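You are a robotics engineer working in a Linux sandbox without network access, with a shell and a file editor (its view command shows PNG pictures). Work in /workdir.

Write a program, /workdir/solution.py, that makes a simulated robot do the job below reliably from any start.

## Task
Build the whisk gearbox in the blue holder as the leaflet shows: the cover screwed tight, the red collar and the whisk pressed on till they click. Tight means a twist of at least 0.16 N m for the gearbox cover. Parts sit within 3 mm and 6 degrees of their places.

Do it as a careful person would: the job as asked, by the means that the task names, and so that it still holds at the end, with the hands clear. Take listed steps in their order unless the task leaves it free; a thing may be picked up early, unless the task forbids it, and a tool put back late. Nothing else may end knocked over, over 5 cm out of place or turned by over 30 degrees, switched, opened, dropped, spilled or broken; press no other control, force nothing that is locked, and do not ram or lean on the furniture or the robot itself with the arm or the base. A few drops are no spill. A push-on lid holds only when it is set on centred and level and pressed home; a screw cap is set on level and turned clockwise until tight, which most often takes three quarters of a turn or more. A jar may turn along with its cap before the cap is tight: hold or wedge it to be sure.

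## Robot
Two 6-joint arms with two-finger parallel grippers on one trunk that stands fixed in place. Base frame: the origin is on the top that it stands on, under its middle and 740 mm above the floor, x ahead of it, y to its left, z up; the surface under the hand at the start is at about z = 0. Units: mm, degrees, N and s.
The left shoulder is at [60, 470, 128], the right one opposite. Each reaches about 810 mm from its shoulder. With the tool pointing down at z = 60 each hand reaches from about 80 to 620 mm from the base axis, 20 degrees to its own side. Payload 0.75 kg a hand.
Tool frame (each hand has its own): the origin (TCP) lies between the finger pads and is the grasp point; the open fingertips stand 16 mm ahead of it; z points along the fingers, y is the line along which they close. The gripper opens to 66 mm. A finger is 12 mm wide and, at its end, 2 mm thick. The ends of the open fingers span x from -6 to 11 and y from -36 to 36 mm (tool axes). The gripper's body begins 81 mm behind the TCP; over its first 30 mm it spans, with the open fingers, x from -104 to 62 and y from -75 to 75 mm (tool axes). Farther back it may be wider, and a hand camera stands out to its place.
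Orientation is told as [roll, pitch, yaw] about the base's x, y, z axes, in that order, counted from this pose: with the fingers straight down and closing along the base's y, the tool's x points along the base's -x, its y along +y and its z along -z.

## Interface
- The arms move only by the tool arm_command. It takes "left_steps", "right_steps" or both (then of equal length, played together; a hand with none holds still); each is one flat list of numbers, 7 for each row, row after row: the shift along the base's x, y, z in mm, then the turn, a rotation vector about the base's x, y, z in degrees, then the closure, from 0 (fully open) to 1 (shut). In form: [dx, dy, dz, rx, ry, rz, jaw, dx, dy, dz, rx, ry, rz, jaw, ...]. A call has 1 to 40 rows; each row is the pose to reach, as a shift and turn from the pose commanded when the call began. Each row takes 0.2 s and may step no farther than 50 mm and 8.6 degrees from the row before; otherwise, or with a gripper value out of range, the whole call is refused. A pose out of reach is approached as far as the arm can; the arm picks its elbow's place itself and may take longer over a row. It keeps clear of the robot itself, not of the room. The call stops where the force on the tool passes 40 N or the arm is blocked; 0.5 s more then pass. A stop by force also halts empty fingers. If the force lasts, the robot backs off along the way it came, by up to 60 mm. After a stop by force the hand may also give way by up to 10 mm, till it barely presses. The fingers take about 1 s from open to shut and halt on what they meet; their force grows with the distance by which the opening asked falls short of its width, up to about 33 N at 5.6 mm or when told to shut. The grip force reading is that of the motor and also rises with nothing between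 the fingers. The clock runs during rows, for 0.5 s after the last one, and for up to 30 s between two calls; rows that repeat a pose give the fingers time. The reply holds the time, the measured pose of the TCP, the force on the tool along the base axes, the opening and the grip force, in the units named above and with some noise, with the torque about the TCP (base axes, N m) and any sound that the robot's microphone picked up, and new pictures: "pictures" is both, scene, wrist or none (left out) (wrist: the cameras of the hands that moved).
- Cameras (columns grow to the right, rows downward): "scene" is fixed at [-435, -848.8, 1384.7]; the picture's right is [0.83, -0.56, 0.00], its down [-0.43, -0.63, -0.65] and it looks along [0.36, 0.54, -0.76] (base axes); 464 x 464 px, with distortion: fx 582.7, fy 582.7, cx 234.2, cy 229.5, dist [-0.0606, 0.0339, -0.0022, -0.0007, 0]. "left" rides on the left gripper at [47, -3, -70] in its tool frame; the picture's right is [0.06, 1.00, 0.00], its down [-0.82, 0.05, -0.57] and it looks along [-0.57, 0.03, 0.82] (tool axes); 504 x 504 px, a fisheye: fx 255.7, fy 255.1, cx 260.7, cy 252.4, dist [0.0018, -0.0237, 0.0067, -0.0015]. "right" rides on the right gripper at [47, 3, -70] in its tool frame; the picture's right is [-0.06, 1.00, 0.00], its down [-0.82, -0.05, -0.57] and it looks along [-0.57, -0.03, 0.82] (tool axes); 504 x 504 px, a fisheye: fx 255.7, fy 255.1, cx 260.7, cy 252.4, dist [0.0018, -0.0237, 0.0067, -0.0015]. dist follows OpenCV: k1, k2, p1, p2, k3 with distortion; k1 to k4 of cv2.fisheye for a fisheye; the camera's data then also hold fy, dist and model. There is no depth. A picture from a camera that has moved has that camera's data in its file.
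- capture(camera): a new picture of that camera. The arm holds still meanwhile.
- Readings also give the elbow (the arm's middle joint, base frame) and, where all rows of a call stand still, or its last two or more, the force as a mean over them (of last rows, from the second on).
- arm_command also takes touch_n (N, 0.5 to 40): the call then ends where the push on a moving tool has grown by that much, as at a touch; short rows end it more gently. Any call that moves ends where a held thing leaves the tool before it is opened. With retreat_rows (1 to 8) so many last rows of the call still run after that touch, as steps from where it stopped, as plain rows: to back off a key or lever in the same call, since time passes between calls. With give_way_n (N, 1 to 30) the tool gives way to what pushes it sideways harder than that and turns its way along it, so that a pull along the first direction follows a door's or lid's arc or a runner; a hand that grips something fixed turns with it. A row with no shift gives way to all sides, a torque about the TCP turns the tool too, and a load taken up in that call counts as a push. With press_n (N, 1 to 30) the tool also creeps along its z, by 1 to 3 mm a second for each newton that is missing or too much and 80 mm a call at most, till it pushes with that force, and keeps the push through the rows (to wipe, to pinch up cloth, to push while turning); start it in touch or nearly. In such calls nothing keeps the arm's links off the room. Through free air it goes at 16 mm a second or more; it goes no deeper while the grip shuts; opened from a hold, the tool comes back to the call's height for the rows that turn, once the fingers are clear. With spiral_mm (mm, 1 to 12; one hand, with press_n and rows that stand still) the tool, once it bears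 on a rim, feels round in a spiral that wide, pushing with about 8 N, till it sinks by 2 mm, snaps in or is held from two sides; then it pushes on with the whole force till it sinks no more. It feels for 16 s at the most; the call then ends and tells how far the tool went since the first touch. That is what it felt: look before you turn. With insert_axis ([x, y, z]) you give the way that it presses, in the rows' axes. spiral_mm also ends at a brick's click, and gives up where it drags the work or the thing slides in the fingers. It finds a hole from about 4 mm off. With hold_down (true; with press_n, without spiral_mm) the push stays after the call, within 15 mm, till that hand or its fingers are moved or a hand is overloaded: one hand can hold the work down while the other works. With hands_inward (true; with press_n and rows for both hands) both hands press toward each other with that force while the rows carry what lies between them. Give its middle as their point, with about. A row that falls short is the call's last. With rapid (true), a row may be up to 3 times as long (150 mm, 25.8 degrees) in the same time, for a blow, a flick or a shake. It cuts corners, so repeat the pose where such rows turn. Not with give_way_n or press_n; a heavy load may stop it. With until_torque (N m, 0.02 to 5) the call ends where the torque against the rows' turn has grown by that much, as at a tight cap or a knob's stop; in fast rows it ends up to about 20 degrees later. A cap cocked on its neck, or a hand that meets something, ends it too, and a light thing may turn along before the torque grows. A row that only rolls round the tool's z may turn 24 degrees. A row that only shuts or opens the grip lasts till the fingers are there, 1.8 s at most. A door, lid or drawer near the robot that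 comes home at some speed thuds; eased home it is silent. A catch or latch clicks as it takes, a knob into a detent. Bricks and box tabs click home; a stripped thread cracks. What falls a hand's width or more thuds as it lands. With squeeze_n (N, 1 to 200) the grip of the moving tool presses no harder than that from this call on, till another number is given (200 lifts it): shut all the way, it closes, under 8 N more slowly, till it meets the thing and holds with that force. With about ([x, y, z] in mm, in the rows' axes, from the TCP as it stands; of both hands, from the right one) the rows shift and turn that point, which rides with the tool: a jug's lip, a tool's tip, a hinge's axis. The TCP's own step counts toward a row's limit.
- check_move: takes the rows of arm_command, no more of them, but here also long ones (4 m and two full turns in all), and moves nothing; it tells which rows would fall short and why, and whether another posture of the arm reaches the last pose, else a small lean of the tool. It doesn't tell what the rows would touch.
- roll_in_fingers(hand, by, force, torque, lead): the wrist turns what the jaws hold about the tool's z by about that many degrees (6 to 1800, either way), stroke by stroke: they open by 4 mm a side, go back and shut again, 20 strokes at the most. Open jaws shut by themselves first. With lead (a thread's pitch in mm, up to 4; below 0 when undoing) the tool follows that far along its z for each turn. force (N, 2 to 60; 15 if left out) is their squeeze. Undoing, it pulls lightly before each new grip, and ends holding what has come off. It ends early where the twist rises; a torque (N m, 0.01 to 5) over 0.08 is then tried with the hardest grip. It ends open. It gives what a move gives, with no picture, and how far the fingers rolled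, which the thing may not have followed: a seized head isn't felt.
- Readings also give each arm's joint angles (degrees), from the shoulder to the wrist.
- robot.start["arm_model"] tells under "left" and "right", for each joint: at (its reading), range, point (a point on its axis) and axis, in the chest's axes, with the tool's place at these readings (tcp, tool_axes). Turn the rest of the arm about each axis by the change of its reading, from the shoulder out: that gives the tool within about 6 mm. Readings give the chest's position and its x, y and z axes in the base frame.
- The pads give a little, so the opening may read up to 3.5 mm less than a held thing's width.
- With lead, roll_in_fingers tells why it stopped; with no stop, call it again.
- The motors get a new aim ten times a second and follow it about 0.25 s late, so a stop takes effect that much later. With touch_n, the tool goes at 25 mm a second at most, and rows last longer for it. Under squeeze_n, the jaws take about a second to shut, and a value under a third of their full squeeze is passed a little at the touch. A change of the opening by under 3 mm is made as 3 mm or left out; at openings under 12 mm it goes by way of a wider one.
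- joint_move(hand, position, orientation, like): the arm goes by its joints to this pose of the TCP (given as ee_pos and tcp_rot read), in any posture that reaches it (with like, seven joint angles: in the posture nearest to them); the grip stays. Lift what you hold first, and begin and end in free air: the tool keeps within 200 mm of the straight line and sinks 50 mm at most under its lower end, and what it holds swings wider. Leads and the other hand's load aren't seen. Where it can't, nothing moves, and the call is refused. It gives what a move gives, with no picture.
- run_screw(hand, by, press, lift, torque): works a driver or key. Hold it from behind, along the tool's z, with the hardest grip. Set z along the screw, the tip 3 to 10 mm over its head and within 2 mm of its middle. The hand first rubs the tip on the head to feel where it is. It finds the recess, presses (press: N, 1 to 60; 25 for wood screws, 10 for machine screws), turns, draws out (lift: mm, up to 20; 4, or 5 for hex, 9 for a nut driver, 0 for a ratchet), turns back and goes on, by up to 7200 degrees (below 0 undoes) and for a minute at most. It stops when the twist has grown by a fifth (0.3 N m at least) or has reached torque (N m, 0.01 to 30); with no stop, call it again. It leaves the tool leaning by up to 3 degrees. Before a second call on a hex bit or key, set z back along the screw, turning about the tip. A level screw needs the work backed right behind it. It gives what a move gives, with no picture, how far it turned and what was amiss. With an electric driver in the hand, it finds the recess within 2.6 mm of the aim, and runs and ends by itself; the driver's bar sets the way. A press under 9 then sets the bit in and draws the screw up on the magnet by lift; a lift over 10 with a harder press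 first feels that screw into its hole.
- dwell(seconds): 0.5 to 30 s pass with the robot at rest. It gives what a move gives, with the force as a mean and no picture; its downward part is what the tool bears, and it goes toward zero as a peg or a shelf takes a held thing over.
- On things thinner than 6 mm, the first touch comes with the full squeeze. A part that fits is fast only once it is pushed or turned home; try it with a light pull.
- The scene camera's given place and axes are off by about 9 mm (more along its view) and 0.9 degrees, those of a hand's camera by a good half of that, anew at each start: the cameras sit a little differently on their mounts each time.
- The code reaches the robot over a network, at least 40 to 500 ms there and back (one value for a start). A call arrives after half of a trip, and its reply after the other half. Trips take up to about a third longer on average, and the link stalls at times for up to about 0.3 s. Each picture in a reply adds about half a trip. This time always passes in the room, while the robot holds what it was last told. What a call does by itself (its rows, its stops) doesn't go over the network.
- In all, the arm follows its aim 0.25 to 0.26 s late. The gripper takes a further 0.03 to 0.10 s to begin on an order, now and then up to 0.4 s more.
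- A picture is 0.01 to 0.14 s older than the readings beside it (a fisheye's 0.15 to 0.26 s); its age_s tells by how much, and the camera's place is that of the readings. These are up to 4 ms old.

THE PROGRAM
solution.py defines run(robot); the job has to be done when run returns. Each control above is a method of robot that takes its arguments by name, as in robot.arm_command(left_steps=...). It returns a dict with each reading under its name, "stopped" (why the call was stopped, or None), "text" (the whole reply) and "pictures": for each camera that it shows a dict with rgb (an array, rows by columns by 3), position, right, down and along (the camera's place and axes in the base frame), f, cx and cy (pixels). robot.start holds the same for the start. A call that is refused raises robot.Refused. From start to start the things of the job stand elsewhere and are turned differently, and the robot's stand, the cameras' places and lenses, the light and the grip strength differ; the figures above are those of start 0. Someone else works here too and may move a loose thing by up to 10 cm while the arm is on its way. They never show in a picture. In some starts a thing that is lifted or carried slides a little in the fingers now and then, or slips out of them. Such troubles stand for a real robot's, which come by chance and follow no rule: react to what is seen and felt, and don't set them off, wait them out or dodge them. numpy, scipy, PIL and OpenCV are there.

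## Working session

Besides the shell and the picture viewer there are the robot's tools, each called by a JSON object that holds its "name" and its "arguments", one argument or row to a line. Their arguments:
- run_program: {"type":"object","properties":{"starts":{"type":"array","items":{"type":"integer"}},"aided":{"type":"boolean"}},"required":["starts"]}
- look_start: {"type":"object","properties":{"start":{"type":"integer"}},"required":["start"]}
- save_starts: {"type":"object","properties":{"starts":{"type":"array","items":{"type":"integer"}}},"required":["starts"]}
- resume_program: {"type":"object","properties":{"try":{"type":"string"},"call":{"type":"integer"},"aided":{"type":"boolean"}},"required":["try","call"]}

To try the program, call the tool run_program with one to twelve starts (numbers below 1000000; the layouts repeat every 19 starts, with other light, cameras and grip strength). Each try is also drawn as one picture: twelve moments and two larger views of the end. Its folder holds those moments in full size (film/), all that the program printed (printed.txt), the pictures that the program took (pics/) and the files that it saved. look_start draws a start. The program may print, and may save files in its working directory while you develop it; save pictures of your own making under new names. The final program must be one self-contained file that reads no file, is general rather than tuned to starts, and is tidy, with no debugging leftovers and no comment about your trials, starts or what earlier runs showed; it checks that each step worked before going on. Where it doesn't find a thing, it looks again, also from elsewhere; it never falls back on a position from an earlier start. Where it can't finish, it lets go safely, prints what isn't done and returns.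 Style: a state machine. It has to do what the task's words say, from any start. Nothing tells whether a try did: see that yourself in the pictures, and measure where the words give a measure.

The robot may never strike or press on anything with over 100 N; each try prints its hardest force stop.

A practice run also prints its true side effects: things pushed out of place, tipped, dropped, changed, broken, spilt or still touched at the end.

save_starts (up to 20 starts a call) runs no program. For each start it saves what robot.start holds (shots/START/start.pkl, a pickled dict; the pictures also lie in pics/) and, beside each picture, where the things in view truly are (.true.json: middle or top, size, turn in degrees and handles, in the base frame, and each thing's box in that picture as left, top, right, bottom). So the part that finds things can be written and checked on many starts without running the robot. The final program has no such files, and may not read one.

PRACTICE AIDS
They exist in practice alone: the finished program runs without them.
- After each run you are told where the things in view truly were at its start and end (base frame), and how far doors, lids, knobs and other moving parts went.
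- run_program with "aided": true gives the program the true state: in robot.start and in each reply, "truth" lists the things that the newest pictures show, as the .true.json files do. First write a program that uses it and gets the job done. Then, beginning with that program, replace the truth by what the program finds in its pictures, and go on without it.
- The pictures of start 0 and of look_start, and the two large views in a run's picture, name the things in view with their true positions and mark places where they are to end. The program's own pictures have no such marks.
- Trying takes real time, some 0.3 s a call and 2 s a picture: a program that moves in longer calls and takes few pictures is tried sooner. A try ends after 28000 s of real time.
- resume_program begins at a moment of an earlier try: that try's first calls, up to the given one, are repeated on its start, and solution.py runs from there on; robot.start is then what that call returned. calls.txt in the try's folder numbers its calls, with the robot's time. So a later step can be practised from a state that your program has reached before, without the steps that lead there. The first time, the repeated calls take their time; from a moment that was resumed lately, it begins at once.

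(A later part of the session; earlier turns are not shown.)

```bash
cd /workdir; cat src/60_bench.py src/45_map.py
```

```text
# ---------------------------------------------------------------- the bench

# How well a part must show to be sure of it, to be worth a closer look, and to be confirmed from close by.
SURE, LIKELY, CONFIRMED = 0.45, 0.3, 0.25
BENCH_REACH = (545, 520)


class Thing:
    """A loose part and where it is."""

    def __init__(self, part, pose):
        self.part, self.pose = part, pose

    @property
    def shape(self):
        return self.part.shape if is_upright(self.pose) else self.part.fallen or self.part.shape


class Built:
    """A part in the holder; local is its place in the holder's frame, and done tells that it needs no more work."""

    def __init__(self, part, holder, local):
        self.part, self.shape, self.holder, self.local, self.done = part, part.shape, holder, local, False

    @property
    def pose(self):
        return self.holder.pose @ self.local


class Bench:
    """What is known of the things on the bench."""

    def __init__(self):
        self.belief = Belief()
        self.holder = Holder(self.belief)
        self.block = Box(self.belief, (22, 70), 18, 18, RED + BRIGHT, [('bare', 44, 92), (None, 30, 80), ('pale', 17, 63)])
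        self.boxes = [self.block] + [
            Box(self.belief, (110, 116), 17, 4, colour, [('bare', 140, 146), (None, 120, 126), (kind, 104, 110)])
            for kind, colour in (('blue', BLUE), ('pale', RED + BRIGHT))]
        self.fixtures = [self.holder] + self.boxes
        self.robot = [Obstacle(Pose([-10, 0, 0]), top, radius=radius) for radius, top in ((55, 65), (45, 120), (28, 600))]
        self.robot += [Obstacle(Pose([x, side * 470, 0]), top, radius=radius) for side in (1, -1)
                       for x, radius, top in ((60, 105, 30), (60, 85, 190), (-80, 85, 60))]
        self.leaflet = []
        self.loose, self.built, self.refuted = [], [], []
        self.surveyed = self.clicked = False

    def learn(self, view, afresh, load):
        """Calibrates the view's arm by the fixtures that show in it; afresh, they are sought all over it."""
        fixtures, sighted = self.fixtures, {}
        self.holder.built = [(length(thing.local.p[:2]) + radius, thing.local.p[2] + top)
                             for thing in self.built for radius, top in thing.shape.drums]
        if afresh:
            above = Map([view], 18, 3.0)
            for fixture in fixtures:
                pose, score = above.match(fixture.looks, np.arange(-44, 45, 4))
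                if score > 0.84:
                    sighted[fixture] = pose
        hints = {fixture: view.project(pose(fixture.rim.points)) for fixture, pose in sighted.items()}
        for box in self.boxes:
            self.belief.loosen(box.slot, [0.2, 0.2, 0.05])
        near = [fixture for fixture, pose in sighted.items() if length(pose.p - fixture.pose.p) < 70]
        view.eye.learn(view, [fixture for fixture in fixtures if fixture.known], {key: hints[key] for key in near}, load)
        for fixture, pose in sighted.items():
            if fixture not in view.matched and (fixture in self.boxes or not fixture.known):
                before, known, matched = self.belief.saved(), fixture.known, view.matched
                fixture.put(pose)
                view.eye.learn(view, [fixture], {fixture: hints[fixture]}, load)
                if view.matched.get(fixture, (0, 0))[1] < 25:
                    self.belief.restore(before)
                    fixture.known = known
                view.matched.update(matched)

    def heights(self, points):
        """The height of what lies under these points, loose things left out."""
        heights = np.zeros(np.shape(points)[:-1])
        for fixture in self.boxes + [self.holder]:
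            if fixture is self.holder:
                heights[(np.abs(fixture.pose.inverse()(points)[..., :2]) < fixture.PLATE).all(-1)] = fixture.PLATE_TOP
            heights[fixture.covers(points)] = fixture.top
            heights[fixture.covers(points, -6)] = fixture.floor
        return heights

    def obstacles(self, *but):
        """Everything known to stand on the bench, but for these things and fixtures."""
        obstacles = self.robot + self.leaflet
        for fixture in self.fixtures:
            obstacles += fixture.obstacles() if fixture.known and fixture not in but else []
        for thing in self.loose + self.built:
            obstacles += thing.shape.obstacles(thing.pose) if thing not in but else []
            if thing.part is DECK and thing in self.built:
                obstacles += [Obstacle(Pose(pin), BLACK_PLANET.meet, radius=2) for pin in thing.pose(Holder.PINS)]
        return Obstacles(obstacles)

    def free_spots(self, thing):
        """Poses on the bench or in a tray in which a thing that was taken up can be set down, each with its cost."""
        obstacles, spots = self.obstacles(), []
        half = 0 if is_upright(thing.pose) and thing.part is not WHISK else thing.shape.height / 2
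        shape = thing.shape
        for place in np.array([[x, y, 0] for x in range(110, 440, 35) for y in range(-280, 281, 35)], float):
            for direction in range(0, 360, 30):
                line = place + np.outer(np.linspace(-half, half, 15), towards(direction))
                room = obstacles.clearances(line).min() - shape.radius
                if room > 8 and np.ptp(self.heights(line)) == 0:
                    spots.append((length(place - thing.pose.p) / 100 + (40 / room) ** 2, place, direction))
        spots.sort(key=lambda spot: spot[0])
        return [(cost, shape.resting(place, direction, self.heights)) for cost, place, direction in spots[:150]]

    # -------------------------------------------------------- finding

    def find_leaflet(self, views):
        """The leaflet is what leans back behind a long straight foot."""
        above = Map(views, 0, 3.0)
        above.seen *= above.points[..., 0] > self.holder.pose.p[0] + 60
        pose, score = above.match([('bare', 8, 205, -14), ('taken', 25, 205, 28)], np.arange(-30, 31, 2), 0.3)
        self.leaflet = [Obstacle(pose + 100 * pose.R[:, 0], 270, (105, 225), lean=0.6)] if score > 0.6 else []

    def sightings(self, part, views):
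        """Poses in which a part of this kind shows in the views, each with how well it shows."""
        shape, found = part.shape, []
        poses = shape.candidates(views, self.heights, self.obstacles(self.block) if part is WHISK else self.obstacles())
        if part is WHISK:
            poses += [Pose(self.block.pose([0, y, 7])) for y in (-42.5, 42.5) if self.block.known]
            poses += [thing.pose.at_height(WHISK.seat) for thing in self.built if thing.part is COLLAR]
        for pose in poses:
            hull = shape.hull(pose)
            showing = [view for view in views if view.is_clear(view.project(hull)).mean() > 0.7]
            blur = {view: length(pose.p - view.pose.p) ** 2 / view.pose.p[2] for view in showing}
            showing = [view for view in sorted(showing, key=blur.get)[:3] if blur[view] < min(1400, 1.7 * min(blur.values()))]
            if not showing:
                continue
            if is_upright(pose):
                fits = [shape.refit(view, pose, self.heights, 5) for view in showing]
            else:
                fits = [shape.climb(showing[:2], pose, self.heights, 4)] * len(showing)
            score = np.mean(sorted(shape.presence(view, fit) for view, fit in zip(showing, fits))[-2:])
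            refutals = sum(old.part is part and length(old.pose.p - fits[0].p) < 8 for old in self.refuted)
            on_bench = (np.abs(fits[0].p[:2]) < BENCH_REACH).all() and Obstacles(self.robot).clearances(shape.hull(fits[0])).min() > -10
            if on_bench and refutals <= (score > SURE):
                like_screw = part is WHITE_PLANET and length(self.holder.pose(Holder.SCREWS) - fits[0].p).min() < 7
                found.append((score * (0.4 if like_screw else 1), Thing(part, fits[0])))
        return found

    def find(self, wanted, views, least):
        """Seeks those of the wanted parts in the views whose places are not known; tells if the first one's now is."""
        missing = list(wanted)
        for thing in self.loose:
            missing.remove(thing.part)
        for kinds in ([part for part in PARTS if part is not WHISK], [WHISK]):
            found = [pair for part in kinds if part in missing for pair in self.sightings(part, views)]
            for score, thing in sorted(found, key=lambda pair: -pair[0]):
                apart = thing.part is WHISK or all(
                    length((thing.pose.p - other.pose.p)[:2]) > thing.shape.radius + other.shape.radius - 4
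                    for other in self.loose if other.part is not WHISK)
                if score > least and thing.part in missing and apart:
                    missing.remove(thing.part)
                    self.loose.append(thing)
        return any(thing.part is wanted[0] for thing in self.loose)

    def survey(self, wanted, views):
        """Seeks the leaflet and all wanted parts anew, with the views placed as is now believed."""
        for view in views:
            view.eye.place(view)
        self.loose = []
        self.find_leaflet(views)
        self.find(wanted, views, LIKELY)

    def forget_absent(self, view):
        """Forgets the loose things that would show well in the view but do not."""
        for thing in list(self.loose):
            shape = thing.shape
            if view.is_clear(view.project(shape.hull(thing.pose))).all() and length(thing.pose.p - view.pose.p) < 330:
                pose = thing.pose if thing.part is WHISK else shape.refit(view, thing.pose, self.heights, 5)
                if shape.presence(view, pose) < 0.12:
                    self.loose.remove(thing)

    def confirm(self, thing, view, span):
        """Measures where a loose thing is and whether it has fallen over, and tells whether it shows there."""
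        shape, fallen = thing.shape, thing.part.fallen
        pose = shape.refit(view, thing.pose, self.heights, span)
        if thing.part is DECK:
            pose = by_pins(view, pose, 60)
        presence = max(shape.presence(view, pose), LIKELY * shape.boldest(view, pose))
        if fallen and shape is not fallen:
            (sized, fit), head = shape.sized(view, pose), pose(shape.height * Z)
            guesses = [fallen.lying(view, head, self.heights)] if fit < 0.7 else []
            guesses += [fallen.upturned(view, head, self.heights)] if sized.p[2] < self.heights(head) - 3 else []
            other = max(guesses, key=functools.partial(fallen.presence, view), default=None)
            if other and fallen.presence(view, other) > (CONFIRMED if fit < 0.7 else 0.6):
                pose, presence = other, 1.0
        if presence > CONFIRMED:
            thing.pose = shape.gauged(view, pose) if is_upright(pose) else pose
        return presence > CONFIRMED

    def refute(self, thing):
        """Gives up a loose thing; what was seen there will be less readily taken for it again."""
        self.loose.remove(thing)
        self.refuted.append(thing)

    # -------------------------------------------------------- the build

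    def sight_built(self, thing, view):
        """Where a built part shows in the view, the share of its edges that fit there, and the view without later parts."""
        later = self.built[self.built.index(thing) + 1:]
        view = view.without(*(other.shape.hull(other.pose) for other in later))
        frame = Pose(thing.pose.p, turn(heading(thing.pose.p - view.pose.p) * Z))
        spans = (0.05 if thing.part is COLLAR and thing.done else 2.5, 2.5, 0.1)
        return *thing.part.seated.locate(view, thing.pose, spans, frame), view

    def shift_of(self, part, view):
        """How far a built part, which has some play, sits beside its place; None if it does not show well."""
        thing = next(thing for thing in self.built if thing.part is part)
        pose, fit, _ = self.sight_built(thing, view)
        return (pose.p - thing.pose.p) * (1 - Z) if fit > 0.4 else None

    def showing(self, thing, view):
        """How well a built part shows in its place, from 0 to 1."""
        pose, _, view = self.sight_built(thing, view)
        return max(thing.part.seated.presence(view, pose), thing.shape.colouring(view, pose))
# ---------------------------------------------------------------- the bench from above

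def ramp(values, low, high):
    return np.clip((values - low) / (high - low), 0, 1)


class Map:
    """Views laid onto a level plane; each cell comes from the view that shows it best."""

    def __init__(self, views, height, cell):
        self.cell, self.grain = cell, None
        self.points = np.stack(np.meshgrid(np.arange(-120, 600, cell), np.arange(-560, 560, cell), [height],
                                           indexing='ij'), -1)[:, :, 0]
        self.rgb, self.sharpness = np.zeros(self.points.shape, np.float32), np.zeros(self.points.shape[:2])
        for view in views:
            pixels = view.project(self.points)
            sharpness = view.is_clear(pixels) * (view.pose.p[2] - height) / length(self.points - view.pose.p) ** 2
            better = sharpness > np.maximum(self.sharpness, 1 / 1400)
            self.rgb[better], self.sharpness[better] = view.colours(pixels)[better], sharpness[better]
        self.seen = (self.sharpness > 0).astype(np.float32)
        shade, bare = tint(self.rgb), ramp(greenness(self.rgb), 0.15, 0.6)
        blue = ramp(shade[..., 2] - shade[..., 0], 0.25, 0.45) * (1 - bare)
        self.kinds = {'bare': bare, 'taken': 1 - bare, 'blue': blue, 'dark': ramp(self.rgb.max(-1), 135, 105),
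                      'pale': ramp(self.rgb.min(-1), 80, 120) * (1 - bare - blue)}

    def offsets(self, half):
        """The offsets of the cells in a square about its middle."""
        steps = np.arange(-(half // self.cell), half // self.cell + 1) * self.cell
        return np.stack(np.meshgrid(steps, steps, [0.0], indexing='ij'), -1)[:, :, 0]

    def mean(self, image, region, least=0.8):
        """The image's mean over the region about each cell; the unseen counts as 0 where less than least is seen."""
        kernel = (region / region.sum()).astype(np.float32)
        total, seen = (cv2.filter2D((layer * self.seen).astype(np.float32), -1, kernel, borderType=cv2.BORDER_CONSTANT)
                       for layer in (image, 1.0))
        return total / np.maximum(seen, least)

    def along(self, edges):
        """How much of these edges shows, either way round, about each cell."""
        if self.grain is None:
            self.grain = grain(self.rgb) * cv2.erode(self.seen, np.ones((5, 5)))[..., None]
        cells = np.round(edges.points[:, :2] / self.cell).astype(int)
        half = np.abs(cells).max()
        kernel = np.zeros((2 * half + 1, 2 * half + 1, 3), np.float32)
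        np.add.at(kernel, tuple((cells + half).T), grain_weights(edges.tangents[:, :2]) / len(edges))
        return sum(cv2.filter2D(self.grain[..., k], -1, kernel[..., k], borderType=cv2.BORDER_CONSTANT) for k in range(3))

    def peaks(self, score, count, apart):
        """The cells with the highest scores, each at least so far from a higher one."""
        score, cells = score.copy(), []
        for _ in range(count):
            cells.append(np.unravel_index(score.argmax(), score.shape))
            cv2.circle(score, tuple(map(int, cells[-1][::-1])), int(apart / self.cell), -1, -1)
        return [self.points[cell] for cell in cells]

    def match(self, looks, yaws, least=0.8):
        """Where something that looks like this stands, and how well it agrees."""
        offsets, scores = self.offsets(1.2 * max(length(box[1:3]) for box in looks)), []
        for yaw in yaws:
            local, painted = offsets @ turn(yaw * Z), np.full(offsets.shape[:2], -1)
            for index, (_, half_x, half_y, *shift) in enumerate(looks):
                painted[(np.abs(local[..., 0] - sum(shift)) < half_x) & (np.abs(local[..., 1]) < half_y)] = index
            shares = [self.mean(self.kinds[box[0]], painted == index, least) for index, box in enumerate(looks) if box[0]]
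            scores.append(np.prod(np.maximum(shares, 0), 0) ** (1 / len(shares)))
        turned, row, column = np.unravel_index(np.argmax(scores), np.shape(scores))
        return Pose(self.points[row, column], turn(yaws[turned] * Z)).at_height(0), scores[turned][row, column]
```

```bash
cd /workdir; sed -n 1,260p src/70_build.py
```

```text
# ---------------------------------------------------------------- the state machine

SPINS = np.arange(-180, 180, 15)
DITHER = (0, -1, 1, -2, 2)
LOOKOUTS = [np.array([x, y, 0.0]) for x in (40, 220, 400) for y in range(-360, 361, 180)]
ROLLS = np.add.outer([0, 180], [0, -5, 5, -10, 10, -18, 18, -28, 28]).ravel()
GRASP_MARGINS = {18: 0.0, 11: 1.5, 6: 8.0, 2: 120.0}
RELOCATION = 400.0
MOST_TROUBLES = 14
COVER_SQUEEZE, COVER_TWIST = 20, 0.3

# A pose that an arm may go to with its fingers so far open, the poses that it must reach from there, and what it is for.
Option = collections.namedtuple('Option', 'cost arm opening goal onward plan', defaults=((), None))


def back(tool, distance):
    """The tool's pose drawn back along the fingers."""
    return tool + -distance * tool.R[:, 2]


def crowding(points, obstacles):
    """The cost of coming so near to the obstacles and the bench."""
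    room = np.r_[obstacles.clearances(points), points[:, 2].min()]
    return (60 / (room + 0.5) ** 2).sum() if room.min() > -0.3 else np.inf


class Build:
    """Each state does one thing, checks it and returns the next state, or raises Trouble."""

    def __init__(self, robot):
        self.robot, self.bench = robot, Bench()
        self.arms = [Arm(robot, side, self.bench) for side in ('left', 'right')]
        self.arm, self.thing = self.arms[0], None
        self.held, self.direct = None, True
        self.spin, self.shift, self.nudge = 0.0, np.zeros(3), np.zeros(3)
        self.landings, self.first_hold = 0, None
        self.stroke, self.turned, self.stalls = [], 0, 0
        self.pressing, self.standing = None, False
        self.last_seen = LOOKOUTS[7]
        self.troubles, self.chance = 0, np.random.default_rng(0)

    def run(self):
        state = self.survey
        while state:
            try:
                state = state() if self.troubles <= MOST_TROUBLES else self.finish()
            except (Trouble, self.robot.Refused) as trouble:
                state = self.recover(trouble)

    @property
    def wanted(self):
        """The parts that are still to be set, in their order."""
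        return [part for part, _ in STEPS[len(self.bench.built):]]

    @property
    def part(self):
        return self.thing.part

    def target(self, height):
        """The pose of the next part at this height over its place."""
        return self.bench.holder.pose @ Pose(STEPS[len(self.bench.built)][1] + height * Z)

    def next_step(self):
        built = self.bench.built
        if built and not built[-1].done:
            return self.reach_cover if built[-1].part is COVER else self.reach_top
        return self.approach if self.wanted else self.finish

    def complete(self):
        """Books the last part as done."""
        thing = self.bench.built[-1]
        thing.done, thing.local = True, thing.local.at_height(HOMES.get(thing.part, thing.part.seat))
        self.troubles = 0
        return self.next_step

    # -------------------------------------------------------- getting about

    def go_home(self, arm):
        self.arm = arm
        if not arm.travel(arm.home, self.bench.obstacles()):
            raise Trouble('an arm finds no way home')

    def go_to_best(self, options):
        """Goes to the cheapest option that can be reached, with the other arm out of the way.

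        After troubles, chance has a say, so that the same thing is not tried over and over.
        """
        options = sorted((option for option in options if option.cost < np.inf),
                         key=lambda option: option.cost + 2 * self.troubles * self.chance.random())
        for _ in range(30):
            if not options:
                break
            best = options[0]
            for other in self.arms:
                if other is not best.arm and length(other.tool.p - other.home.p) > 60:
                    self.go_home(other)
            self.arm, best.arm.asked_opening = best.arm, min(best.opening, FULL_OPENING)
            if self.arm.travel(best.goal, self.bench.obstacles(), best.onward, look=True):
                return best
            options = [option for option in options if option.arm is not best.arm or np.abs(best.goal.gap(option.goal)).max() > 11]
        raise OutOfReach('no arm can get there')

    def view_of(self, place, distance, arms, twist=0.0):
        """Looks at the place from above and between the fingers."""
        obstacles, outline, options = self.bench.obstacles(), hand_outline(FULL_OPENING), []
        for arm in arms:
            sight = arm.eye.in_tool().p + distance * unit(Z - 0.4 * X)
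            for axes, lean in ((tool_axes(yaw, -lean), lean) for yaw in SPINS[::2] for lean in (0, 15, 30)):
                pose = Pose(place - axes @ sight, axes)
                cost = arm.awkwardness(pose, 0, twist * arm.sign) + (lean / 15) ** 2 + (arm is not self.arm)
                options.append(Option(cost + crowding(pose(outline) - 15 * Z, obstacles), arm, FULL_OPENING, pose))
        return self.go_to_best(options).arm.look(afresh=True)

    # -------------------------------------------------------- finding

    def survey(self):
        """Looks over the bench, finds the fixtures and the parts, and calibrates both arms at the holder."""
        bench, views = self.bench, [arm.look(afresh=True) for arm in self.arms]
        for count, (x, y, pitch) in enumerate(((330, 220, 0), (200, 220, 20), (400, 130, 0), (260, 320, 10))):
            for self.arm in self.arms * (count < 2 or not all(fixture.known for fixture in bench.fixtures)):
                if self.arm.travel(Pose([x, y * self.arm.sign, 230], tool_axes(0, pitch)), Obstacles(bench.robot), look=True):
                    views.append(self.arm.look(afresh=True))
        if not bench.holder.known:
            raise Trouble('the holder is not in sight')
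        bench.survey(self.wanted, views)
        for arm in self.arms:
            for distance, twist in ((250, -30), (165, 40)):
                views.append(self.view_of(bench.holder.pose([0, 0, 30]), distance, [arm], twist))
        bench.survey(self.wanted, views)
        bench.surveyed = True
        return self.approach

    def search(self):
        """Looks for the next part from one place after another, beginning where it was last seen."""
        bench, views = self.bench, []
        for place in [self.last_seen * (1 - Z)] + sorted(LOOKOUTS, key=lambda place: length(place - self.last_seen)):
            try:
                view = self.view_of(place, 250, self.arms)
            except OutOfReach:
                continue
            bench.forget_absent(view)
            views.append(view.without(*(thing.shape.hull(thing.pose) for thing in bench.loose if thing.part is not WHISK)))
            if bench.find(self.wanted, views[-3:], SURE):
                return self.inspect if self.wanted[0].fallen else self.approach
        if not bench.find(self.wanted, views, LIKELY):
            bench.refuted = []
        self.troubles += 3
        raise Trouble(f'the {self.wanted[0].name} is not clearly to be seen anywhere')

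    def inspect(self):
        """Looks from close above at a part that was found anew, to see whether it has fallen over."""
        self.thing = next(thing for thing in self.bench.loose if thing.part is self.wanted[0])
        if not self.bench.confirm(self.thing, self.view_of(self.thing.pose(9 * Z), 135, self.arms), 12):
            self.bench.refute(self.thing)
            raise Trouble(f'what looked like the {self.part.name} is something else')
        return self.approach

    # -------------------------------------------------------- taking

    def placings(self, arm, held, spins):
        """The cost of each way of setting the part home, held like this and turned by each of the spins."""
        part, obstacles = self.part, self.bench.obstacles(self.thing)
        outline, rise = hand_outline(part.width + max(8, RELEASE_MARGINS.get(part, 0))), part.meet + 18 - part.release
        poses = [spun(self.target(part.release), spin) @ held.inverse() for spin in spins]
        return np.array([arm.awkwardness(pose, rise) + crowding(pose(outline), obstacles) for pose in poses])

    def grasps(self):
        """The ways to take the thing; their plans are its pose in the hand, and whether it can be set home like that."""
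        part, obstacles, options = self.part, self.bench.obstacles(self.thing), []
        between = np.vstack([finger_outline(opening, [0]) for opening in (0, part.width / 2, part.width)])
        outlines = {margin: np.vstack([hand_outline(part.width + margin), between]) for margin in GRASP_MARGINS}
        for arm, (lean, lean_cost) in itertools.product(self.arms, part.leans.items()):
            held = part.held(lean)
            placings = self.placings(arm, held, SPINS) if part is self.wanted[0] else np.full(len(SPINS), np.inf)
            for index, spin in enumerate(SPINS if abs(self.thing.pose.R[2, 2]) > 0.9 else ROLLS):
                grasp = spun(self.thing.pose, spin) @ held.inverse()
                cost, margin = min((crowding(grasp(outlines[key]), obstacles) + extra, key) for key, extra in GRASP_MARGINS.items())
                if cost < np.inf:
                    placing = (placings[index % 8::8] if part is DECK else placings).min()
                    cost += arm.awkwardness(grasp, 50) + lean_cost + (grasp.R[2, 1] / 0.1) ** 2 + min(placing, RELOCATION)
                    hover = back(grasp, 45 if part is WHISK else max(28, part.shape.height - part.grip + 12))
                    plan = spun(held, -spin), placing < RELOCATION
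                    options.append(Option(cost, arm, part.width + max(margin, 6), hover, [grasp], plan))
        return options

    def still_there(self, span):
        """Looks at the thing, and tells whether it shows within about span of where it was."""
        axis, self.last_seen = self.thing.pose.R[:, 2], self.thing.pose.p
        shows = self.bench.confirm(self.thing, self.arm.look(), span)
        if axis @ self.thing.pose.R[:, 2] < 0.9:
            raise Trouble(f'the {self.part.name} has fallen over')
        return shows

    def approach(self):
        """Takes a hand over the next part, or over the whisk if that is in the way, and looks whether it is still there."""
        loose = sorted(self.bench.loose, key=lambda thing: length(thing.pose.p - self.bench.holder.pose.p))
        things = [thing for thing in loose if thing.part is self.wanted[0]]
        if not things:
            return self.search
        whisks = [thing for thing in loose if thing.part is WHISK and thing not in things]
        towering = [thing for thing in whisks if is_upright(thing.pose)]
        near = [thing for thing in whisks if Obstacles(thing.shape.obstacles(thing.pose)).clearances(things[0].pose.p).min() < 40]
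        for self.thing in towering + things + near:
            try:
                self.held, self.direct = self.go_to_best(self.grasps()).plan
            except OutOfReach:
                continue
            if self.still_there(12):
                return self.close_in
            self.bench.refute(self.thing)
            raise Trouble(f'the {self.part.name} is not where it was seen')
        self.last_seen = things[0].pose.p
        self.bench.refute(things[0])
        raise Trouble(f'no hand can take the {self.wanted[0].name}')

    def close_in(self):
        """Brings the fingertips close to the part, and looks once more."""
        hand = self.thing.pose @ self.held.inverse()
        self.arm.move(back(hand, 12), 5, look=True)
        self.still_there(4)
        if is_upright(self.thing.pose):
            self.held = Pose(self.held.p, hand.R.T @ self.thing.pose.R)
        return self.grasp

    def grasp(self):
        """Goes down round the part, shuts the fingers and measures how the part sits in them."""
        arm, part = self.arm, self.part
        self.bench.loose.remove(self.thing)
        arm.settle(self.thing.pose @ self.held.inverse(), (1.5, min(2.5, (arm.opening - part.width) / 4), 1.2))
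        arm.set_opening(0, look=True)
        if not -3.5 < arm.opening - part.width < 2:
            raise Trouble(f'the fingers shut to {arm.opening:.0f} mm on the {part.name}')
        self.held = arm.tool.inverse() @ self.thing.pose
        arm.load = part.shape.hull(self.held)
        self.measure_hold(arm.look(), anew=True)
        return self.carry if self.direct else self.put_down

    def measure_hold(self, view, anew=False):
        """Measures where the part sits in the hand; unless anew, it is where it was or has slid down its axis."""
        arm, part, shape = self.arm, self.part, self.thing.shape
        if arm.opening < part.width - 4:
            raise Trouble(f'the {part.name} has left the fingers')
        axis = unit(self.held.R[:, 2] * [1, 0, 1])
        across = Pose(FINGERTIP - part.depth * Z, np.array([np.cross(Y, axis), Y, axis]).T)
        along = Pose(across.p, across.R @ turn(-90 * Y))
        held = Pose(self.held.p * [1, 0, 1], turn_onto(self.held.R[:, 2], axis) @ self.held.R if part is DECK else across.R)

        def locate(slide, frame, *spans):
            return shape.locate(view, arm.tool @ (held + -slide * axis), spans, arm.tool @ frame)[0]

        if part is WHISK or (shape is part.fallen and not shape.facing(arm.tool @ held, view.pose.p)):
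            pose = locate(0, along, 7, 0.2, 0.05, 0.01, 0.1, 1)
        else:
            pose = locate(0, across, 4 if anew else 1, 0.2, 0.1)
            slid = pose if anew else locate(5.5, along, 3.5, 0.2, 0.1)
            pose = slid if shape.presence(view, slid) > shape.presence(view, pose) + 0.1 else pose
        self.held = arm.tool.inverse() @ (by_pins(view, pose, 15) if part is DECK else pose)
        arm.load = shape.hull(self.held)

    def put_down(self):
```

```bash
cd /workdir; sed -n 260,500p src/70_build.py
```

```text
    def put_down(self):
        """Sets the held part down on a free spot, from where it can be taken anew."""
        arm, thing, obstacles = self.arm, self.thing, self.bench.obstacles()
        outline, options = hand_outline(self.part.width + 14), []
        for (cost, pose), spin in itertools.product(self.bench.free_spots(thing), (0, 180)):
            hand = spun(pose, spin) @ self.held.inverse()
            cost += crowding(hand(outline) + Z, obstacles)
            if cost < np.inf and thing.shape is self.part.fallen:
                anew = spun(pose, 180) @ self.part.held(RIGHTING_LEAN).inverse()
                cost += min(RELOCATION, crowding(anew(outline), obstacles) + min(either.awkwardness(anew, 50) for either in self.arms))
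            if cost < np.inf:
                options.append(Option(cost + arm.awkwardness(hand, 50), arm, 0, hand + 20 * Z, [hand], pose))
        best = self.go_to_best(options)
        arm.look()
        arm.move(best.onward[0] + -Z, 2, contact=True)
        thing.pose = best.plan
        self.bench.loose.append(thing)
        self.let_go(self.part.width + 14, 35)
        self.troubles += not self.direct
        return self.next_step

    # -------------------------------------------------------- setting

    def hand_at(self, height):
        return spun(self.target(height) + self.nudge, self.spin + 4 * DITHER[self.landings]) @ self.held.inverse()

    def miss(self):
        """How far the part's foot is from where it is meant to meet the build."""
        return (self.arm.tool @ self.held).p - self.target(self.part.meet).p - self.nudge

    def carry(self):
        """Takes the part over its place."""
        spins, options = [0, 120, 240] if self.part is DECK else SPINS, []
        self.shift, self.nudge, self.landings, self.bench.clicked = np.zeros(3), np.zeros(3), 0, False
        costs = [self.placings(self.arm, self.held + -lift * self.held.R[:, 2], spins) + 200 * lift for lift in (0, 2, 5)]
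        for self.spin, cost in zip(spins, np.min(costs, 0)):
            options.append(Option(cost, self.arm, 0, self.hand_at(self.part.meet + 18), [self.hand_at(self.part.release)], self.spin))
        self.spin = self.go_to_best(options).plan
        return self.aim

    def sight(self, anew=False):
        """Measures the part and what it goes onto; after a miss the aim is set a little nearer or farther."""
        view = self.arm.look()
        self.measure_hold(view, anew)
        if self.part in CARRIERS:
            shift = self.bench.shift_of(CARRIERS[self.part], view.without(view.tool(self.arm.load)))
            self.shift = self.shift if shift is None else shift
        line_of_sight = unit((self.target(0).p - view.pose.p) * (1 - Z))
        self.nudge = self.shift + line_of_sight * DITHER[self.landings] * (1.3 if self.part is WHISK else 0.7)

    def aim(self):
        """Comes down in ever shorter steps, correcting at each."""
        arm, part = self.arm, self.part
        self.first_hold = self.held if self.landings < 2 else self.first_hold
        self.sight(anew=self.landings > 0)
        if self.landings and part is not WHISK and length(np.cross(self.held.p - self.first_hold.p, self.held.R[:, 2])) > 1.1:
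            raise Trouble(f'the {part.name} has tilted in the fingers')
        for count in range(10):
            aside, above = length(self.miss()[:2]), self.miss()[2]
            if above < 5.5 and aside < 0.7 + 0.05 * count:
                return self.land
            above = max(0.45 * above, min(3.5, above - 0.6)) if above > 2 else 7
            arm.move(self.hand_at(part.meet + above), 3, look=count == 0)
            if count == 0:
                self.sight()
            elif self.miss()[2] > above + 4:
                break
        return self.lift_again

    def land(self):
        """Lowers the part, and tells by the height it gets to whether it went on."""
        arm, part = self.arm, self.part
        lowest = part.release - (3 if part.release == part.seat else 0.5)
        for height in dict.fromkeys([max(lowest, part.meet - 10), lowest]):
            arm.move(self.hand_at(height), 2, look=True, contact=True)
            arm.look()
            allowed = max(height + 3.5, part.release + SLACKS.get(part, 2.5))
            if self.miss()[2] > min(-1.5 if part is WHISK else -2.5, allowed - part.meet) or length(self.miss()[:2]) > 3:
                return self.lift_again
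        return self.push_in if part is WHISK else self.release

    def push_in(self):
        """Pushes the whisk's shank down to its catch, so that it stands by itself."""
        for push in (6, 11):
            self.arm.follow([self.hand_at(WHISK.seat - 3)] * 6, look=True, contact=True, push=push)
            self.measure_hold(self.arm.look())
            if self.bench.clicked or self.miss()[2] < WHISK.seat + 0.7 - WHISK.meet:
                return self.release
        return self.release if self.miss()[2] < -3.2 else self.lift_again

    def lift_again(self):
        """Lifts the part off the build, for another try at setting it."""
        self.arm.move(self.hand_at(self.part.meet + 14), 4, look=True)
        if self.landings + 1 == len(DITHER):
            raise Trouble(f'the {self.part.name} does not go on')
        self.landings += 1
        return self.aim

    def release(self):
        """Lets go, draws back and looks whether the part is in its place."""
        bench, part = self.bench, self.part
        bench.built.append(Built(part, bench.holder, bench.holder.pose.inverse() @ self.target(part.seat)))
        bench.built[-1].done = part not in HOMES
        self.let_go(part.width + RELEASE_MARGINS.get(part, 9), 45 if part is WHISK else max(30, part.shape.height - part.grip + 15))
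        if part is not WHISK and bench.showing(bench.built[-1], self.arm.look()) < 0.2:
            self.give_up_last()
        return self.complete if bench.built[-1].done or (part in PRESS_OPENINGS and bench.clicked) else self.next_step

    def give_up_last(self):
        """The last part is not where it was set, and has to be found again."""
        thing = self.bench.built.pop()
        self.last_seen = thing.pose.p
        raise Trouble(f'the {thing.part.name} is not in its place')

    def let_go(self, opening, distance):
        """Opens the fingers and draws them back, centred so that they do not drag the part along."""
        arm, centred, self.arm.load = self.arm, self.arm.tool, None
        arm.move(centred)
        arm.set_opening(opening)
        if arm.opening < arm.asked_opening - 3:
            raise Trouble('the fingers do not open')
        arm.settle(centred + Z, (4, 1.2, 4))
        arm.move(back(centred, distance), 5, look=True)

    # -------------------------------------------------------- fastening

    def reach_cover(self):
        """Takes a hand round the cover where it can turn it the farthest in one stroke."""
        obstacles, outline, options = self.bench.obstacles(*self.bench.built), hand_outline(FULL_OPENING), []
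        axis = Pose(self.bench.holder.pose.p).at_height(COVER.seat - 3)
        for arm, (lean, lean_cost) in itertools.product(self.arms, COVER.leans.items()):
            poses = 2 * [spun(axis, spin) @ COVER.held(lean).inverse() for spin in range(360, 0, -5)]
            costs = np.tile([arm.awkwardness(pose, 50) + crowding(pose(outline), obstacles) for pose in poses[:72]], 2)
            for most in (39, 20):
                cost, first, count = min((costs[first:first + count].mean() + 200 / count, first, count)
                                         for first in range(72) for count in range(8, most, 3))
                options.append(Option(cost + lean_cost, arm, FULL_OPENING, back(poses[first], 50), poses[first:first + count]))
        self.stroke, self.stalls = self.go_to_best(options).onward, 0
        self.arm.look()
        self.arm.move(self.stroke[0], 5)
        return self.screw

    def screw(self):
        """Turns the cover by one stroke; it is tight once the twist has stopped two strokes running."""
        arm = self.arm
        arm.settle(self.stroke[0], (1.5, 1.5, 2.5))
        arm.set_opening(0, COVER_SQUEEZE)
        if abs(arm.opening - COVER.width) > 3:
            raise Trouble('the fingers miss the cover')
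        arm.follow(self.stroke[1:], contact=True, push=3, until_torque=COVER_TWIST)
        reached = np.argmin([length(pose.gap(arm.tool)[3:]) for pose in self.stroke])
        self.turned += 5 * reached
        self.stalls = (self.stalls * (reached < 4) + 1) * bool(arm.reply['stopped'])
        if self.turned > 2500 or (self.stalls == 2 and self.turned < 270):
            raise Trouble('the cover does not run down its thread')
        if self.stalls == 2:
            self.let_go(FULL_OPENING, 50)
            return self.complete
        arm.set_opening(FULL_OPENING)
        arm.follow(self.stroke[reached::-1])
        return self.screw

    def reach_top(self):
        """Takes the fingertips over the part that is to be pressed home; on the collar they stand across their last line."""
        thing, options = self.bench.built[-1], []
        opening, top = PRESS_OPENINGS[thing.part], thing.pose + thing.shape.height * Z
        obstacles, outline = self.bench.obstacles(*self.bench.built), hand_outline(opening)
        for arm, (lean, lean_cost), spin in itertools.product(self.arms, PRESS_LEANS.items(), SPINS):
            tip = FINGERTIP if lean == 0 else FINGER_OUTLINE[1 if lean > 0 else 2] * [1, 0, 1]
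            pose = spun(top, spin) @ Pose(tip, tool_axes(0, -lean).T).inverse()
            cost = arm.awkwardness(pose, 20) + crowding(pose(outline), obstacles) + lean_cost + (arm is not self.arm)
            cost += 5 * (thing.part is COLLAR) * (pose.R[:, 1] @ self.arm.tool.R[:, 1]) ** 2
            options.append(Option(cost, arm, opening, pose + 22 * Z, [pose]))
        self.pressing = self.go_to_best(options).onward[0]
        view = self.arm.look()
        crown = thing.shape.crown(view, thing.pose) if thing.part is WHISK else None
        self.standing = crown is not None
        self.pressing += crown if self.standing else 0
        return self.press

    def press(self):
        """Pushes on the part's top, harder each time, till it clicks."""
        arm, bench = self.arm, self.bench
        arm.settle(self.pressing + 5 * Z, (1, 1, 2))
        for push in range(12, 50, 6):
            arm.follow([self.pressing + -2 * Z] * 9, rest=2, contact=True, push=push)
            missed = self.pressing.p[2] - arm.tool.p[2] > 10
            if bench.clicked or missed or arm.reading('force')[2] > 31:
                break
        arm.move(self.pressing + 20 * Z, 5)
        if bench.clicked:
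            return self.complete
        if missed and not self.standing:
            self.give_up_last()
        raise Trouble(f'the {bench.built[-1].part.name} does not click')

    # -------------------------------------------------------- troubles, and the end

    def recover(self, trouble):
        """Counts the trouble against the present step."""
        print('Trouble:', trouble)
        self.troubles += 1
        return self.back_off

    def holds(self):
        """Whether the part is in the fingers; if it has slipped out, it will be looked for below the hand."""
        if self.arm.load is not None and self.arm.opening < self.part.width - 4:
            self.arm.load, self.last_seen = None, self.arm.tool(FINGERTIP)
        return self.arm.load is not None

    def back_off(self):
        """Gets the hand into free air, so that the step can begin afresh."""
        arm = self.arm
        arm.stand()
        if self.holds():
            return self.put_down
        outline = arm.tool(hand_outline(arm.opening))
        if arm.opening > arm.asked_opening + 3:
            self.let_go(arm.opening + 9, 30)
        elif min(self.bench.obstacles().clearances(outline).min(), outline[:, 2].min() - 15) < 8:
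            with contextlib.suppress(Trouble):
                arm.move(back(arm.tool, 25), 5)
        return self.next_step if self.bench.surveyed else self.survey

    def finish(self):
        """Sets down what is held, clears the hands and tells what is not done."""
        clearing = [self.put_down] * self.holds() + [self.back_off] * (self.troubles > MOST_TROUBLES)
        for action in clearing + [functools.partial(self.go_home, arm) for arm in self.arms]:
            try:
                action()
            except (Trouble, self.robot.Refused) as trouble:
                print('Trouble:', trouble)
        left = [f'fasten the {thing.part.name}' for thing in self.bench.built if not thing.done]
        left += [f'set the {part.name}' for part in self.wanted]
        print('Not done: ' + ', '.join(left) if left else 'The gearbox is built.')


def run(robot):
    Build(robot).run()
```

```bash
cd /workdir; cat src/10_geometry.py src/20_camera.py
```

```text
"""Builds the whisk gearbox in the blue holder, in the order of the leaflet.

The arms' readings are some millimetres and degrees off, so every picture of a hand camera is
also used to calibrate that arm against the fingers, the holder and the trays. Lengths are in
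mm and angles in degrees.
"""
import collections
import contextlib
import copy
import functools
import itertools

import cv2
import numpy as np

RAD = np.pi / 180
X, Y, Z = np.eye(3)


def turn(vector):
    """The rotation matrix of a rotation vector."""
    return cv2.Rodrigues(np.asarray(vector, float) * RAD)[0]


def turn_vector(matrix):
    return cv2.Rodrigues(np.ascontiguousarray(matrix))[0].ravel() / RAD


def tool_axes(yaw, pitch=0.0, roll=0.0):
    """The tool's axes for an orientation as the robot tells it."""
    return turn(yaw * Z) @ turn(pitch * Y) @ turn(roll * X) @ np.diag([-1.0, 1.0, -1.0])


def unit(vector):
    return vector / (np.linalg.norm(vector, axis=-1, keepdims=True) + 1e-12)


def length(vector):
    return np.linalg.norm(vector, axis=-1)


def dot(a, b):
    return (a * b).sum(-1)


def wrap(angle, period=360.0):
    return (angle + period / 2) % period - period / 2


def heading(vector):
    return np.arctan2(vector[..., 1], vector[..., 0]) / RAD


def towards(angle):
    """The level unit vector of a heading."""
    angle = np.asarray(angle, float) * RAD
    return np.stack([np.cos(angle), np.sin(angle), 0 * angle], -1)


def turn_onto(a, b):
    """The least rotation that takes unit vector a to unit vector b."""
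    axis = np.cross(a, b)
    return turn(unit(axis) * np.arctan2(length(axis), a @ b) / RAD)


class Pose:
    """A place p with axes R; calling it carries points from its own frame to the outer one."""

    def __init__(self, p, axes=None):
        self.p = np.array(p, float)
        self.R = np.eye(3) if axes is None else axes

    def __call__(self, points):
        return np.asarray(points, float) @ self.R.T + self.p

    def __matmul__(self, other):
        return Pose(self(other.p), self.R @ other.R)

    def __add__(self, shift):
        return Pose(self.p + shift, self.R)

    def inverse(self):
        return Pose(-self.R.T @ self.p, self.R.T)

    def gap(self, other):
        """Shift and rotation vector from this pose to the other."""
        return np.r_[other.p - self.p, turn_vector(other.R @ self.R.T)]

    def moved(self, gap):
        return Pose(self.p + gap[:3], turn(gap[3:]) @ self.R)

    def at_height(self, z):
        return Pose([self.p[0], self.p[1], z], self.R)


def is_upright(pose):
    return pose.R[2, 2] > 0.9


def spun(pose, angle):
    """The pose turned about its own z."""
    return Pose(pose.p, pose.R @ turn(angle * Z))


class Chain:
    """Kinematics of one arm."""

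    JOINTS = [0, 1, 3, 4, 5, 6]

    def __init__(self, start, side):
        model = start['arm_model'][side]
        chest = Pose(start['chest position'], np.array(start['chest axes']).T)
        self.zero = np.array(model['at'])[self.JOINTS]
        self.limits = np.array(model['range'])[self.JOINTS]
        self.points = chest(np.array(model['point'])[self.JOINTS])
        self.axes = unit(np.array(model['axis'])[self.JOINTS] @ chest.R.T)
        self.tool = chest @ Pose(model['tcp'], turn(turn_vector(np.array(model['tool_axes']).T)))
        self.shoulder = self.points[1]

    def links(self, joints):
        """The tool's pose, and a point on each joint's axis with that axis."""
        rotation, shift, points, axes = np.eye(3), np.zeros(3), [], []
        for point, axis, angle in zip(self.points, self.axes, joints - self.zero):
            points.append(rotation @ point + shift)
            axes.append(rotation @ axis)
            rotation = rotation @ turn(axis * angle)
            shift = points[-1] - rotation @ point
        return Pose(shift, rotation) @ self.tool, np.array(points), np.array(axes)

    def forward(self, joints):
        return self.links(joints)[0]

    def solve(self, goal, seed):
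        """The joint angles nearest to the seed that reach the goal, or None."""
        joints = np.array(seed, float)
        for _ in range(20):
            pose, points, axes = self.links(joints)
            error = pose.gap(goal)
            if np.abs(error).max() < 0.01:
                return joints
            slope = np.vstack([np.cross(axes, pose.p - points).T * RAD, axes.T])
            step = np.linalg.solve(slope.T @ slope + 1e-4 * np.eye(6), slope.T @ error)
            joints += step * min(1.0, 25 / np.abs(step[:5]).max())
        return None

    def reach(self, goal):
        """The joint angles for the goal with the elbow up and the wrist bent its usual way, or None."""
        seed = self.zero.copy()
        seed[0] += self.axes[0][2] * wrap(heading(goal.p - self.shoulder) - heading(self.tool.p - self.shoulder))
        joints = self.solve(goal, seed)
        if joints is None:
            return None
        if wrap(joints[4]) < 0:
            joints[3:] = joints[3] + 180, -joints[4], joints[5] + 180
        joints = wrap(joints)
        return joints if (joints > self.limits[:, 0] + 6).all() and (joints < self.limits[:, 1] - 6).all() else None

    def sweep(self, first, last, pace):
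        """Poses on the way by the joints from first to last, about pace mm apart."""
        coarse = [self.forward(joints) for joints in np.linspace(first, last, 7)]
        gaps = np.array([a.gap(b) for a, b in zip(coarse, coarse[1:])])
        count = int(np.ceil(6 * max(length(gaps[:, :3]).max() / pace, length(gaps[:, 3:]).max() / 6.5, 1 / 6)))
        return [self.forward(joints) for joints in np.linspace(first, last, count + 1)[1:]]


class Obstacle:
    """An upright box with rounded edges that stands on the bench; it may lean along its x."""

    def __init__(self, pose, top, half=(0.0, 0.0), radius=0.0, lean=0.0):
        frame = pose.inverse()
        self.axes = np.array([frame.R[0] - lean * Z, frame.R[1], Z])
        self.origin, self.half, self.radius = np.r_[frame.p[:2], -top], half, radius


class Obstacles:
    """Many obstacles at once."""

    def __init__(self, many):
        self.axes, self.origin, self.half, self.radius = (
            np.array([getattr(one, name) for one in many], np.float32) for name in ('axes', 'origin', 'half', 'radius'))

    def distances(self, points):
        """The distance of each point, in the columns, from each obstacle; it is below 0 inside."""
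        x, y, z = np.moveaxis(self.axes @ np.reshape(points, (-1, 3)).T.astype(np.float32) + self.origin[..., None], 1, 0)
        x, y = np.abs(x) - self.half[:, :1], np.abs(y) - self.half[:, 1:]
        aside = np.sqrt(np.maximum(x, 0) ** 2 + np.maximum(y, 0) ** 2) + np.minimum(np.maximum(x, y), 0)
        return np.maximum(aside - self.radius[:, None], z)

    def clearances(self, points):
        """How far the points stay from each obstacle."""
        return self.distances(points).min(1)
# ---------------------------------------------------------------- pictures and edges

BRIGHT = np.array([1.0, 1.0, 1.0]) / 3
RED = np.array([1.0, -0.5, -0.5])
GREEN = np.array([-0.5, 1.0, -0.5])
BLUE = np.array([-0.5, -0.5, 1.0])
ANY = np.zeros(3)
BENCH = np.array([112.5, 150.0, 131.5])

# Corners of a finger's outline in the tool frame, y counted from half the opening.
FINGER_OUTLINE = np.array([[14.79, 15.85, -15], [9.21, 0.16, 16], [-1.02, -0.04, 15.23], [-21.27, 5.72, -40]])
FINGER_ROOT = np.array([[-29, 7, -62], [-29, 70, -62], [30, 70, -55], [21, 33, -45]])


class Edges:
    """Points on edges, each with its tangent and the colour by which its left side stands out."""

    def __init__(self, points, tangents, colour):
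        self.points, self.tangents = points, tangents
        self.colour = np.broadcast_to(colour, points.shape)

    @staticmethod
    def circle(radius, z, colour, count=48, centre=(0.0, 0.0)):
        angles = (np.arange(count) + 0.5) * 360 / count
        return Edges(radius * towards(angles) + [centre[0], centre[1], z], towards(angles + 90), colour)

    @staticmethod
    def line(start, end, colour, count, trim=0.0):
        start, end = np.array(start, float), np.array(end, float)
        along = unit(end - start)
        steps = np.linspace(trim, length(end - start) - trim, count)
        return Edges(start + steps[:, None] * along, np.tile(along, (count, 1)), colour)

    @staticmethod
    def rectangle(half_x, half_y, z, colour, count, trim):
        corners = np.array([[1, -1, 1], [1, 1, 1], [-1, 1, 1], [-1, -1, 1]]) * [half_x, half_y, z]
        return Edges.join(*(Edges.line(corners[k - 1], corners[k], colour, count, trim) for k in range(4)))

    @staticmethod
    def join(*many):
        return Edges(*(np.vstack([getattr(e, name) for e in many]) for name in ('points', 'tangents', 'colour')))

    def __getitem__(self, chosen):
        return Edges(self.points[chosen], self.tangents[chosen], self.colour[chosen])

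    def __len__(self):
        return len(self.points)

    def placed(self, pose):
        return Edges(pose(self.points), self.tangents @ pose.R.T, self.colour)

    def wall_seen(self, eye):
        """The sine of the angle under which the wall below each edge point is seen; below 0 it is hidden."""
        return dot(np.cross(self.tangents, Z), unit(eye - self.points))


def behind_cylinder(points, eye, centre, radius, top):
    """Which points an upright cylinder hides from the eye."""
    way = eye - points
    flat, offset = way[:, :2], points[:, :2] - centre[:2]
    limit = np.clip((top - points[:, 2]) / np.maximum(way[:, 2], 1e-6), 0, 1)
    nearest = np.clip(-dot(offset, flat) / (dot(flat, flat) + 1e-9), 0, limit)
    return (length(offset + flat * nearest[:, None]) < radius) & (limit > 0)


def tint(rgb):
    """Colour without its brightness: each channel's logarithm less their mean."""
    logarithm = np.log(rgb.astype(np.float32) + 8)
    return logarithm - logarithm.mean(-1, keepdims=True)


def greenness(rgb):
    """1 on the bare bench, falling to 0 on anything that is not green."""
    shade, bench = tint(rgb), tint(BENCH)
    return np.clip(((shade[..., 1:2] - shade[..., ::2]) / (bench[1] - bench[::2])).min(-1), 0, 1)


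def white_balance(rgb):
    """The gains that give the bench in a picture its standard colour."""
    colours = cv2.blur(rgb, (5, 5)).reshape(-1, 3).astype(np.float32)
    bench = colours[(greenness(colours) > 0.2) & (colours[:, 1] > 70) & (colours[:, 1] > 1.1 * colours[:, 0])]
    return BENCH / np.median(bench, 0) if len(bench) > 5000 else np.ones(3)


def first_balance(rgb):
    """The same for a picture of unknown cast that shows mostly the bench."""
    colours = cv2.blur(rgb, (5, 5)).reshape(-1, 3).astype(np.float32)
    red, green, blue = colours.T
    rough = BENCH / np.median(colours[(green > 50) & (green > 1.08 * red) & (blue < 1.15 * green)], 0)
    return rough * white_balance(rgb * rough)


def grain(rgb):
    """The products of an image's slopes down and across, scaled to reach 1 on any clear edge."""
    down, across = (cv2.Sobel(np.log(rgb + 30), cv2.CV_32F, k, 1 - k) for k in (0, 1))
    products = np.stack([dot(down, down), dot(down, across), dot(across, across)], -1)
    return products / (products[..., :1] + products[..., 2:] + 0.3)


def grain_weights(tangents):
    """Weights for grain that reward an edge along these tangents, given down and across, and punish one athwart."""
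    down, across = np.moveaxis(unit(tangents), -1, 0)
    return np.stack([across ** 2 - down ** 2 / 2, -3 * down * across, down ** 2 - across ** 2 / 2], -1)


class View:
    """One picture of a hand camera, with the camera's pose as far as it is known."""

    def __init__(self, picture, pose, gains):
        self.pose = pose
        self.rgb = (picture['rgb'] * gains).astype(np.float32)
        self.rgb *= white_balance(self.rgb)[1]
        self.smooth = cv2.GaussianBlur(self.rgb, (0, 0), 0.6)
        self.focal = np.array([picture['f'], picture['fy']])
        self.centre = np.array([picture['cx'], picture['cy']])
        self.lens = np.r_[picture['dist'][::-1], 1.0]
        rows, columns = np.mgrid[:self.rgb.shape[0], :self.rgb.shape[1]]
        inside = np.hypot(columns - self.centre[0], rows - self.centre[1]) < 1.07 * self.focal[0]
        inside &= rows < self.centre[1] + 0.72 * self.focal[1]
        self.clear = cv2.erode(inside.astype(np.uint8), np.ones((5, 5)), borderValue=0)

    def project(self, points):
        local = (points - self.pose.p) @ self.pose.R
        radius = length(local[..., :2]) + 1e-9
        angle = np.minimum(np.arctan2(radius, local[..., 2]), 1.4)
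        scale = angle * np.polyval(self.lens, angle ** 2) / radius
        return local[..., :2] * scale[..., None] * self.focal + self.centre

    def onto(self, point, height):
        """The point at this height on the line of sight through the given one."""
        sight = point - self.pose.p
        return point + sight * (height - point[2]) / sight[2]

    def showing(self, image):
        """This view with another image in place of its picture."""
        other = copy.copy(self)
        other.smooth = image.astype(np.float32)
        return other

    def blurred(self, blur):
        return self.showing(cv2.GaussianBlur(self.rgb, (0, 0), blur))

    def without(self, *hulls):
        """This view with what these hulls hide left out."""
        other = copy.copy(self)
        other.clear = self.clear.copy()
        for hull in hulls:
            other.cover(hull, 2)
        return other

    def cover(self, points, margin=4):
        """Marks the hull of these points as blocking the view."""
        hull = cv2.convexHull(np.round(self.project(points)).astype(np.int32))
        cv2.fillConvexPoly(self.clear, hull, 0)
        cv2.polylines(self.clear, [hull], True, 0, 2 * margin)

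    def is_clear(self, pixels):
        index = np.clip(np.round(pixels).astype(int), 0, np.array(self.clear.shape[::-1]) - 1)
        return self.clear[index[..., 1], index[..., 0]] > 0

    def colours(self, pixels):
        return cv2.remap(self.smooth, pixels.astype(np.float32), None, cv2.INTER_LINEAR, borderMode=cv2.BORDER_REPLICATE)

    def crossing(self, edges):
        """Each edge point's pixel, the way across its edge there, and how fast it goes that way as it moves."""
        pixels = self.project(edges.points)
        across = unit(self.project(edges.points + 0.05 * edges.tangents) - pixels)[:, ::-1] * [-1, 1]
        slope = np.stack([dot(self.project(edges.points + 0.05 * axis) - pixels, across) for axis in (X, Y, Z)], 1)
        return pixels, across, slope / 0.05

    def match(self, edges, reach, least=8.0):
        """Seeks each edge point across its edge, up to reach pixels away.

        Gives the distance to what was found in pixels, the slope as from crossing, and which points were found.
        """
        pixels, across, slope = self.crossing(edges)
        along = across[:, ::-1] * [1, -1]
        steps = np.arange(-reach - 1.5, reach + 1.51, 0.5)
        track = pixels[:, None] + steps[:, None] * across[:, None]
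        profile = sum(self.colours(track + side * along[:, None]) for side in (-1, 0, 1)) / 3
        change, steps = profile[:, :-4] - profile[:, 4:], steps[2:-2]
        strength = np.where(edges.colour.any(1)[:, None], dot(change, edges.colour[:, None]), length(change) / 1.7)
        peaks = (strength[:, 1:-1] >= strength[:, :-2]) & (strength[:, 1:-1] > strength[:, 2:])
        score = np.where(peaks, strength[:, 1:-1] * np.exp(-0.5 * (steps[1:-1] / reach) ** 2), 0)
        best = score.argmax(1) + 1
        before, peak, after = (strength[np.arange(len(best)), best + k] for k in (-1, 0, 1))
        distance = steps[best] + 0.25 * (before - after) / np.minimum(before - 2 * peak + after, -1e-6)
        found = (score.max(1) > 0) & (peak > least)
        return np.where(found, distance, 0.0), slope, found

    def contrast(self, edges, offsets):
        """How well the edges show when shifted by each of the offsets, from -1 to 1."""
        along = 1.5 * self.crossing(edges)[1][:, ::-1] * [1, -1]
        across, pixels = along[:, ::-1] * [-1, 1], self.project(edges.points + offsets[:, None])
        change, drift = (self.colours(pixels - way) - self.colours(pixels + way) for way in (across, along))
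        strength = np.where(edges.colour.any(1), dot(change, edges.colour), length(change) - 1.5 * length(drift))
        clear = self.is_clear(pixels)
        return (np.tanh(strength / 25) * clear).sum(1) / np.maximum(clear.sum(1), len(edges) / 2)

    def alignment(self, edges, offsets):
        """How well the picture's grain runs along the edges when shifted by each of the offsets, up to 1."""
        if not hasattr(self, 'grain'):
            self.grain = self.showing(cv2.GaussianBlur(grain(self.smooth), (0, 0), 1.2))
        tangents = self.project(edges.points + 0.05 * edges.tangents) - self.project(edges.points)
        pixels = self.project(edges.points + offsets[:, None])
        strength, clear = dot(self.grain.colours(pixels), grain_weights(tangents[:, ::-1])), self.is_clear(pixels)
        return (strength * clear).sum(1) / np.maximum(clear.sum(1), 0.6 * len(edges))

    def visible(self, edges):
        return edges[self.is_clear(self.project(edges.points))]


def edge_weights(distance, found, reach):
    """Weights of edge matches: wary while the search is wide, and deaf to outliers."""
    noise = max(0.5, reach / 4)
    return found / noise ** 2 / (1 + (distance / noise) ** 2)
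```

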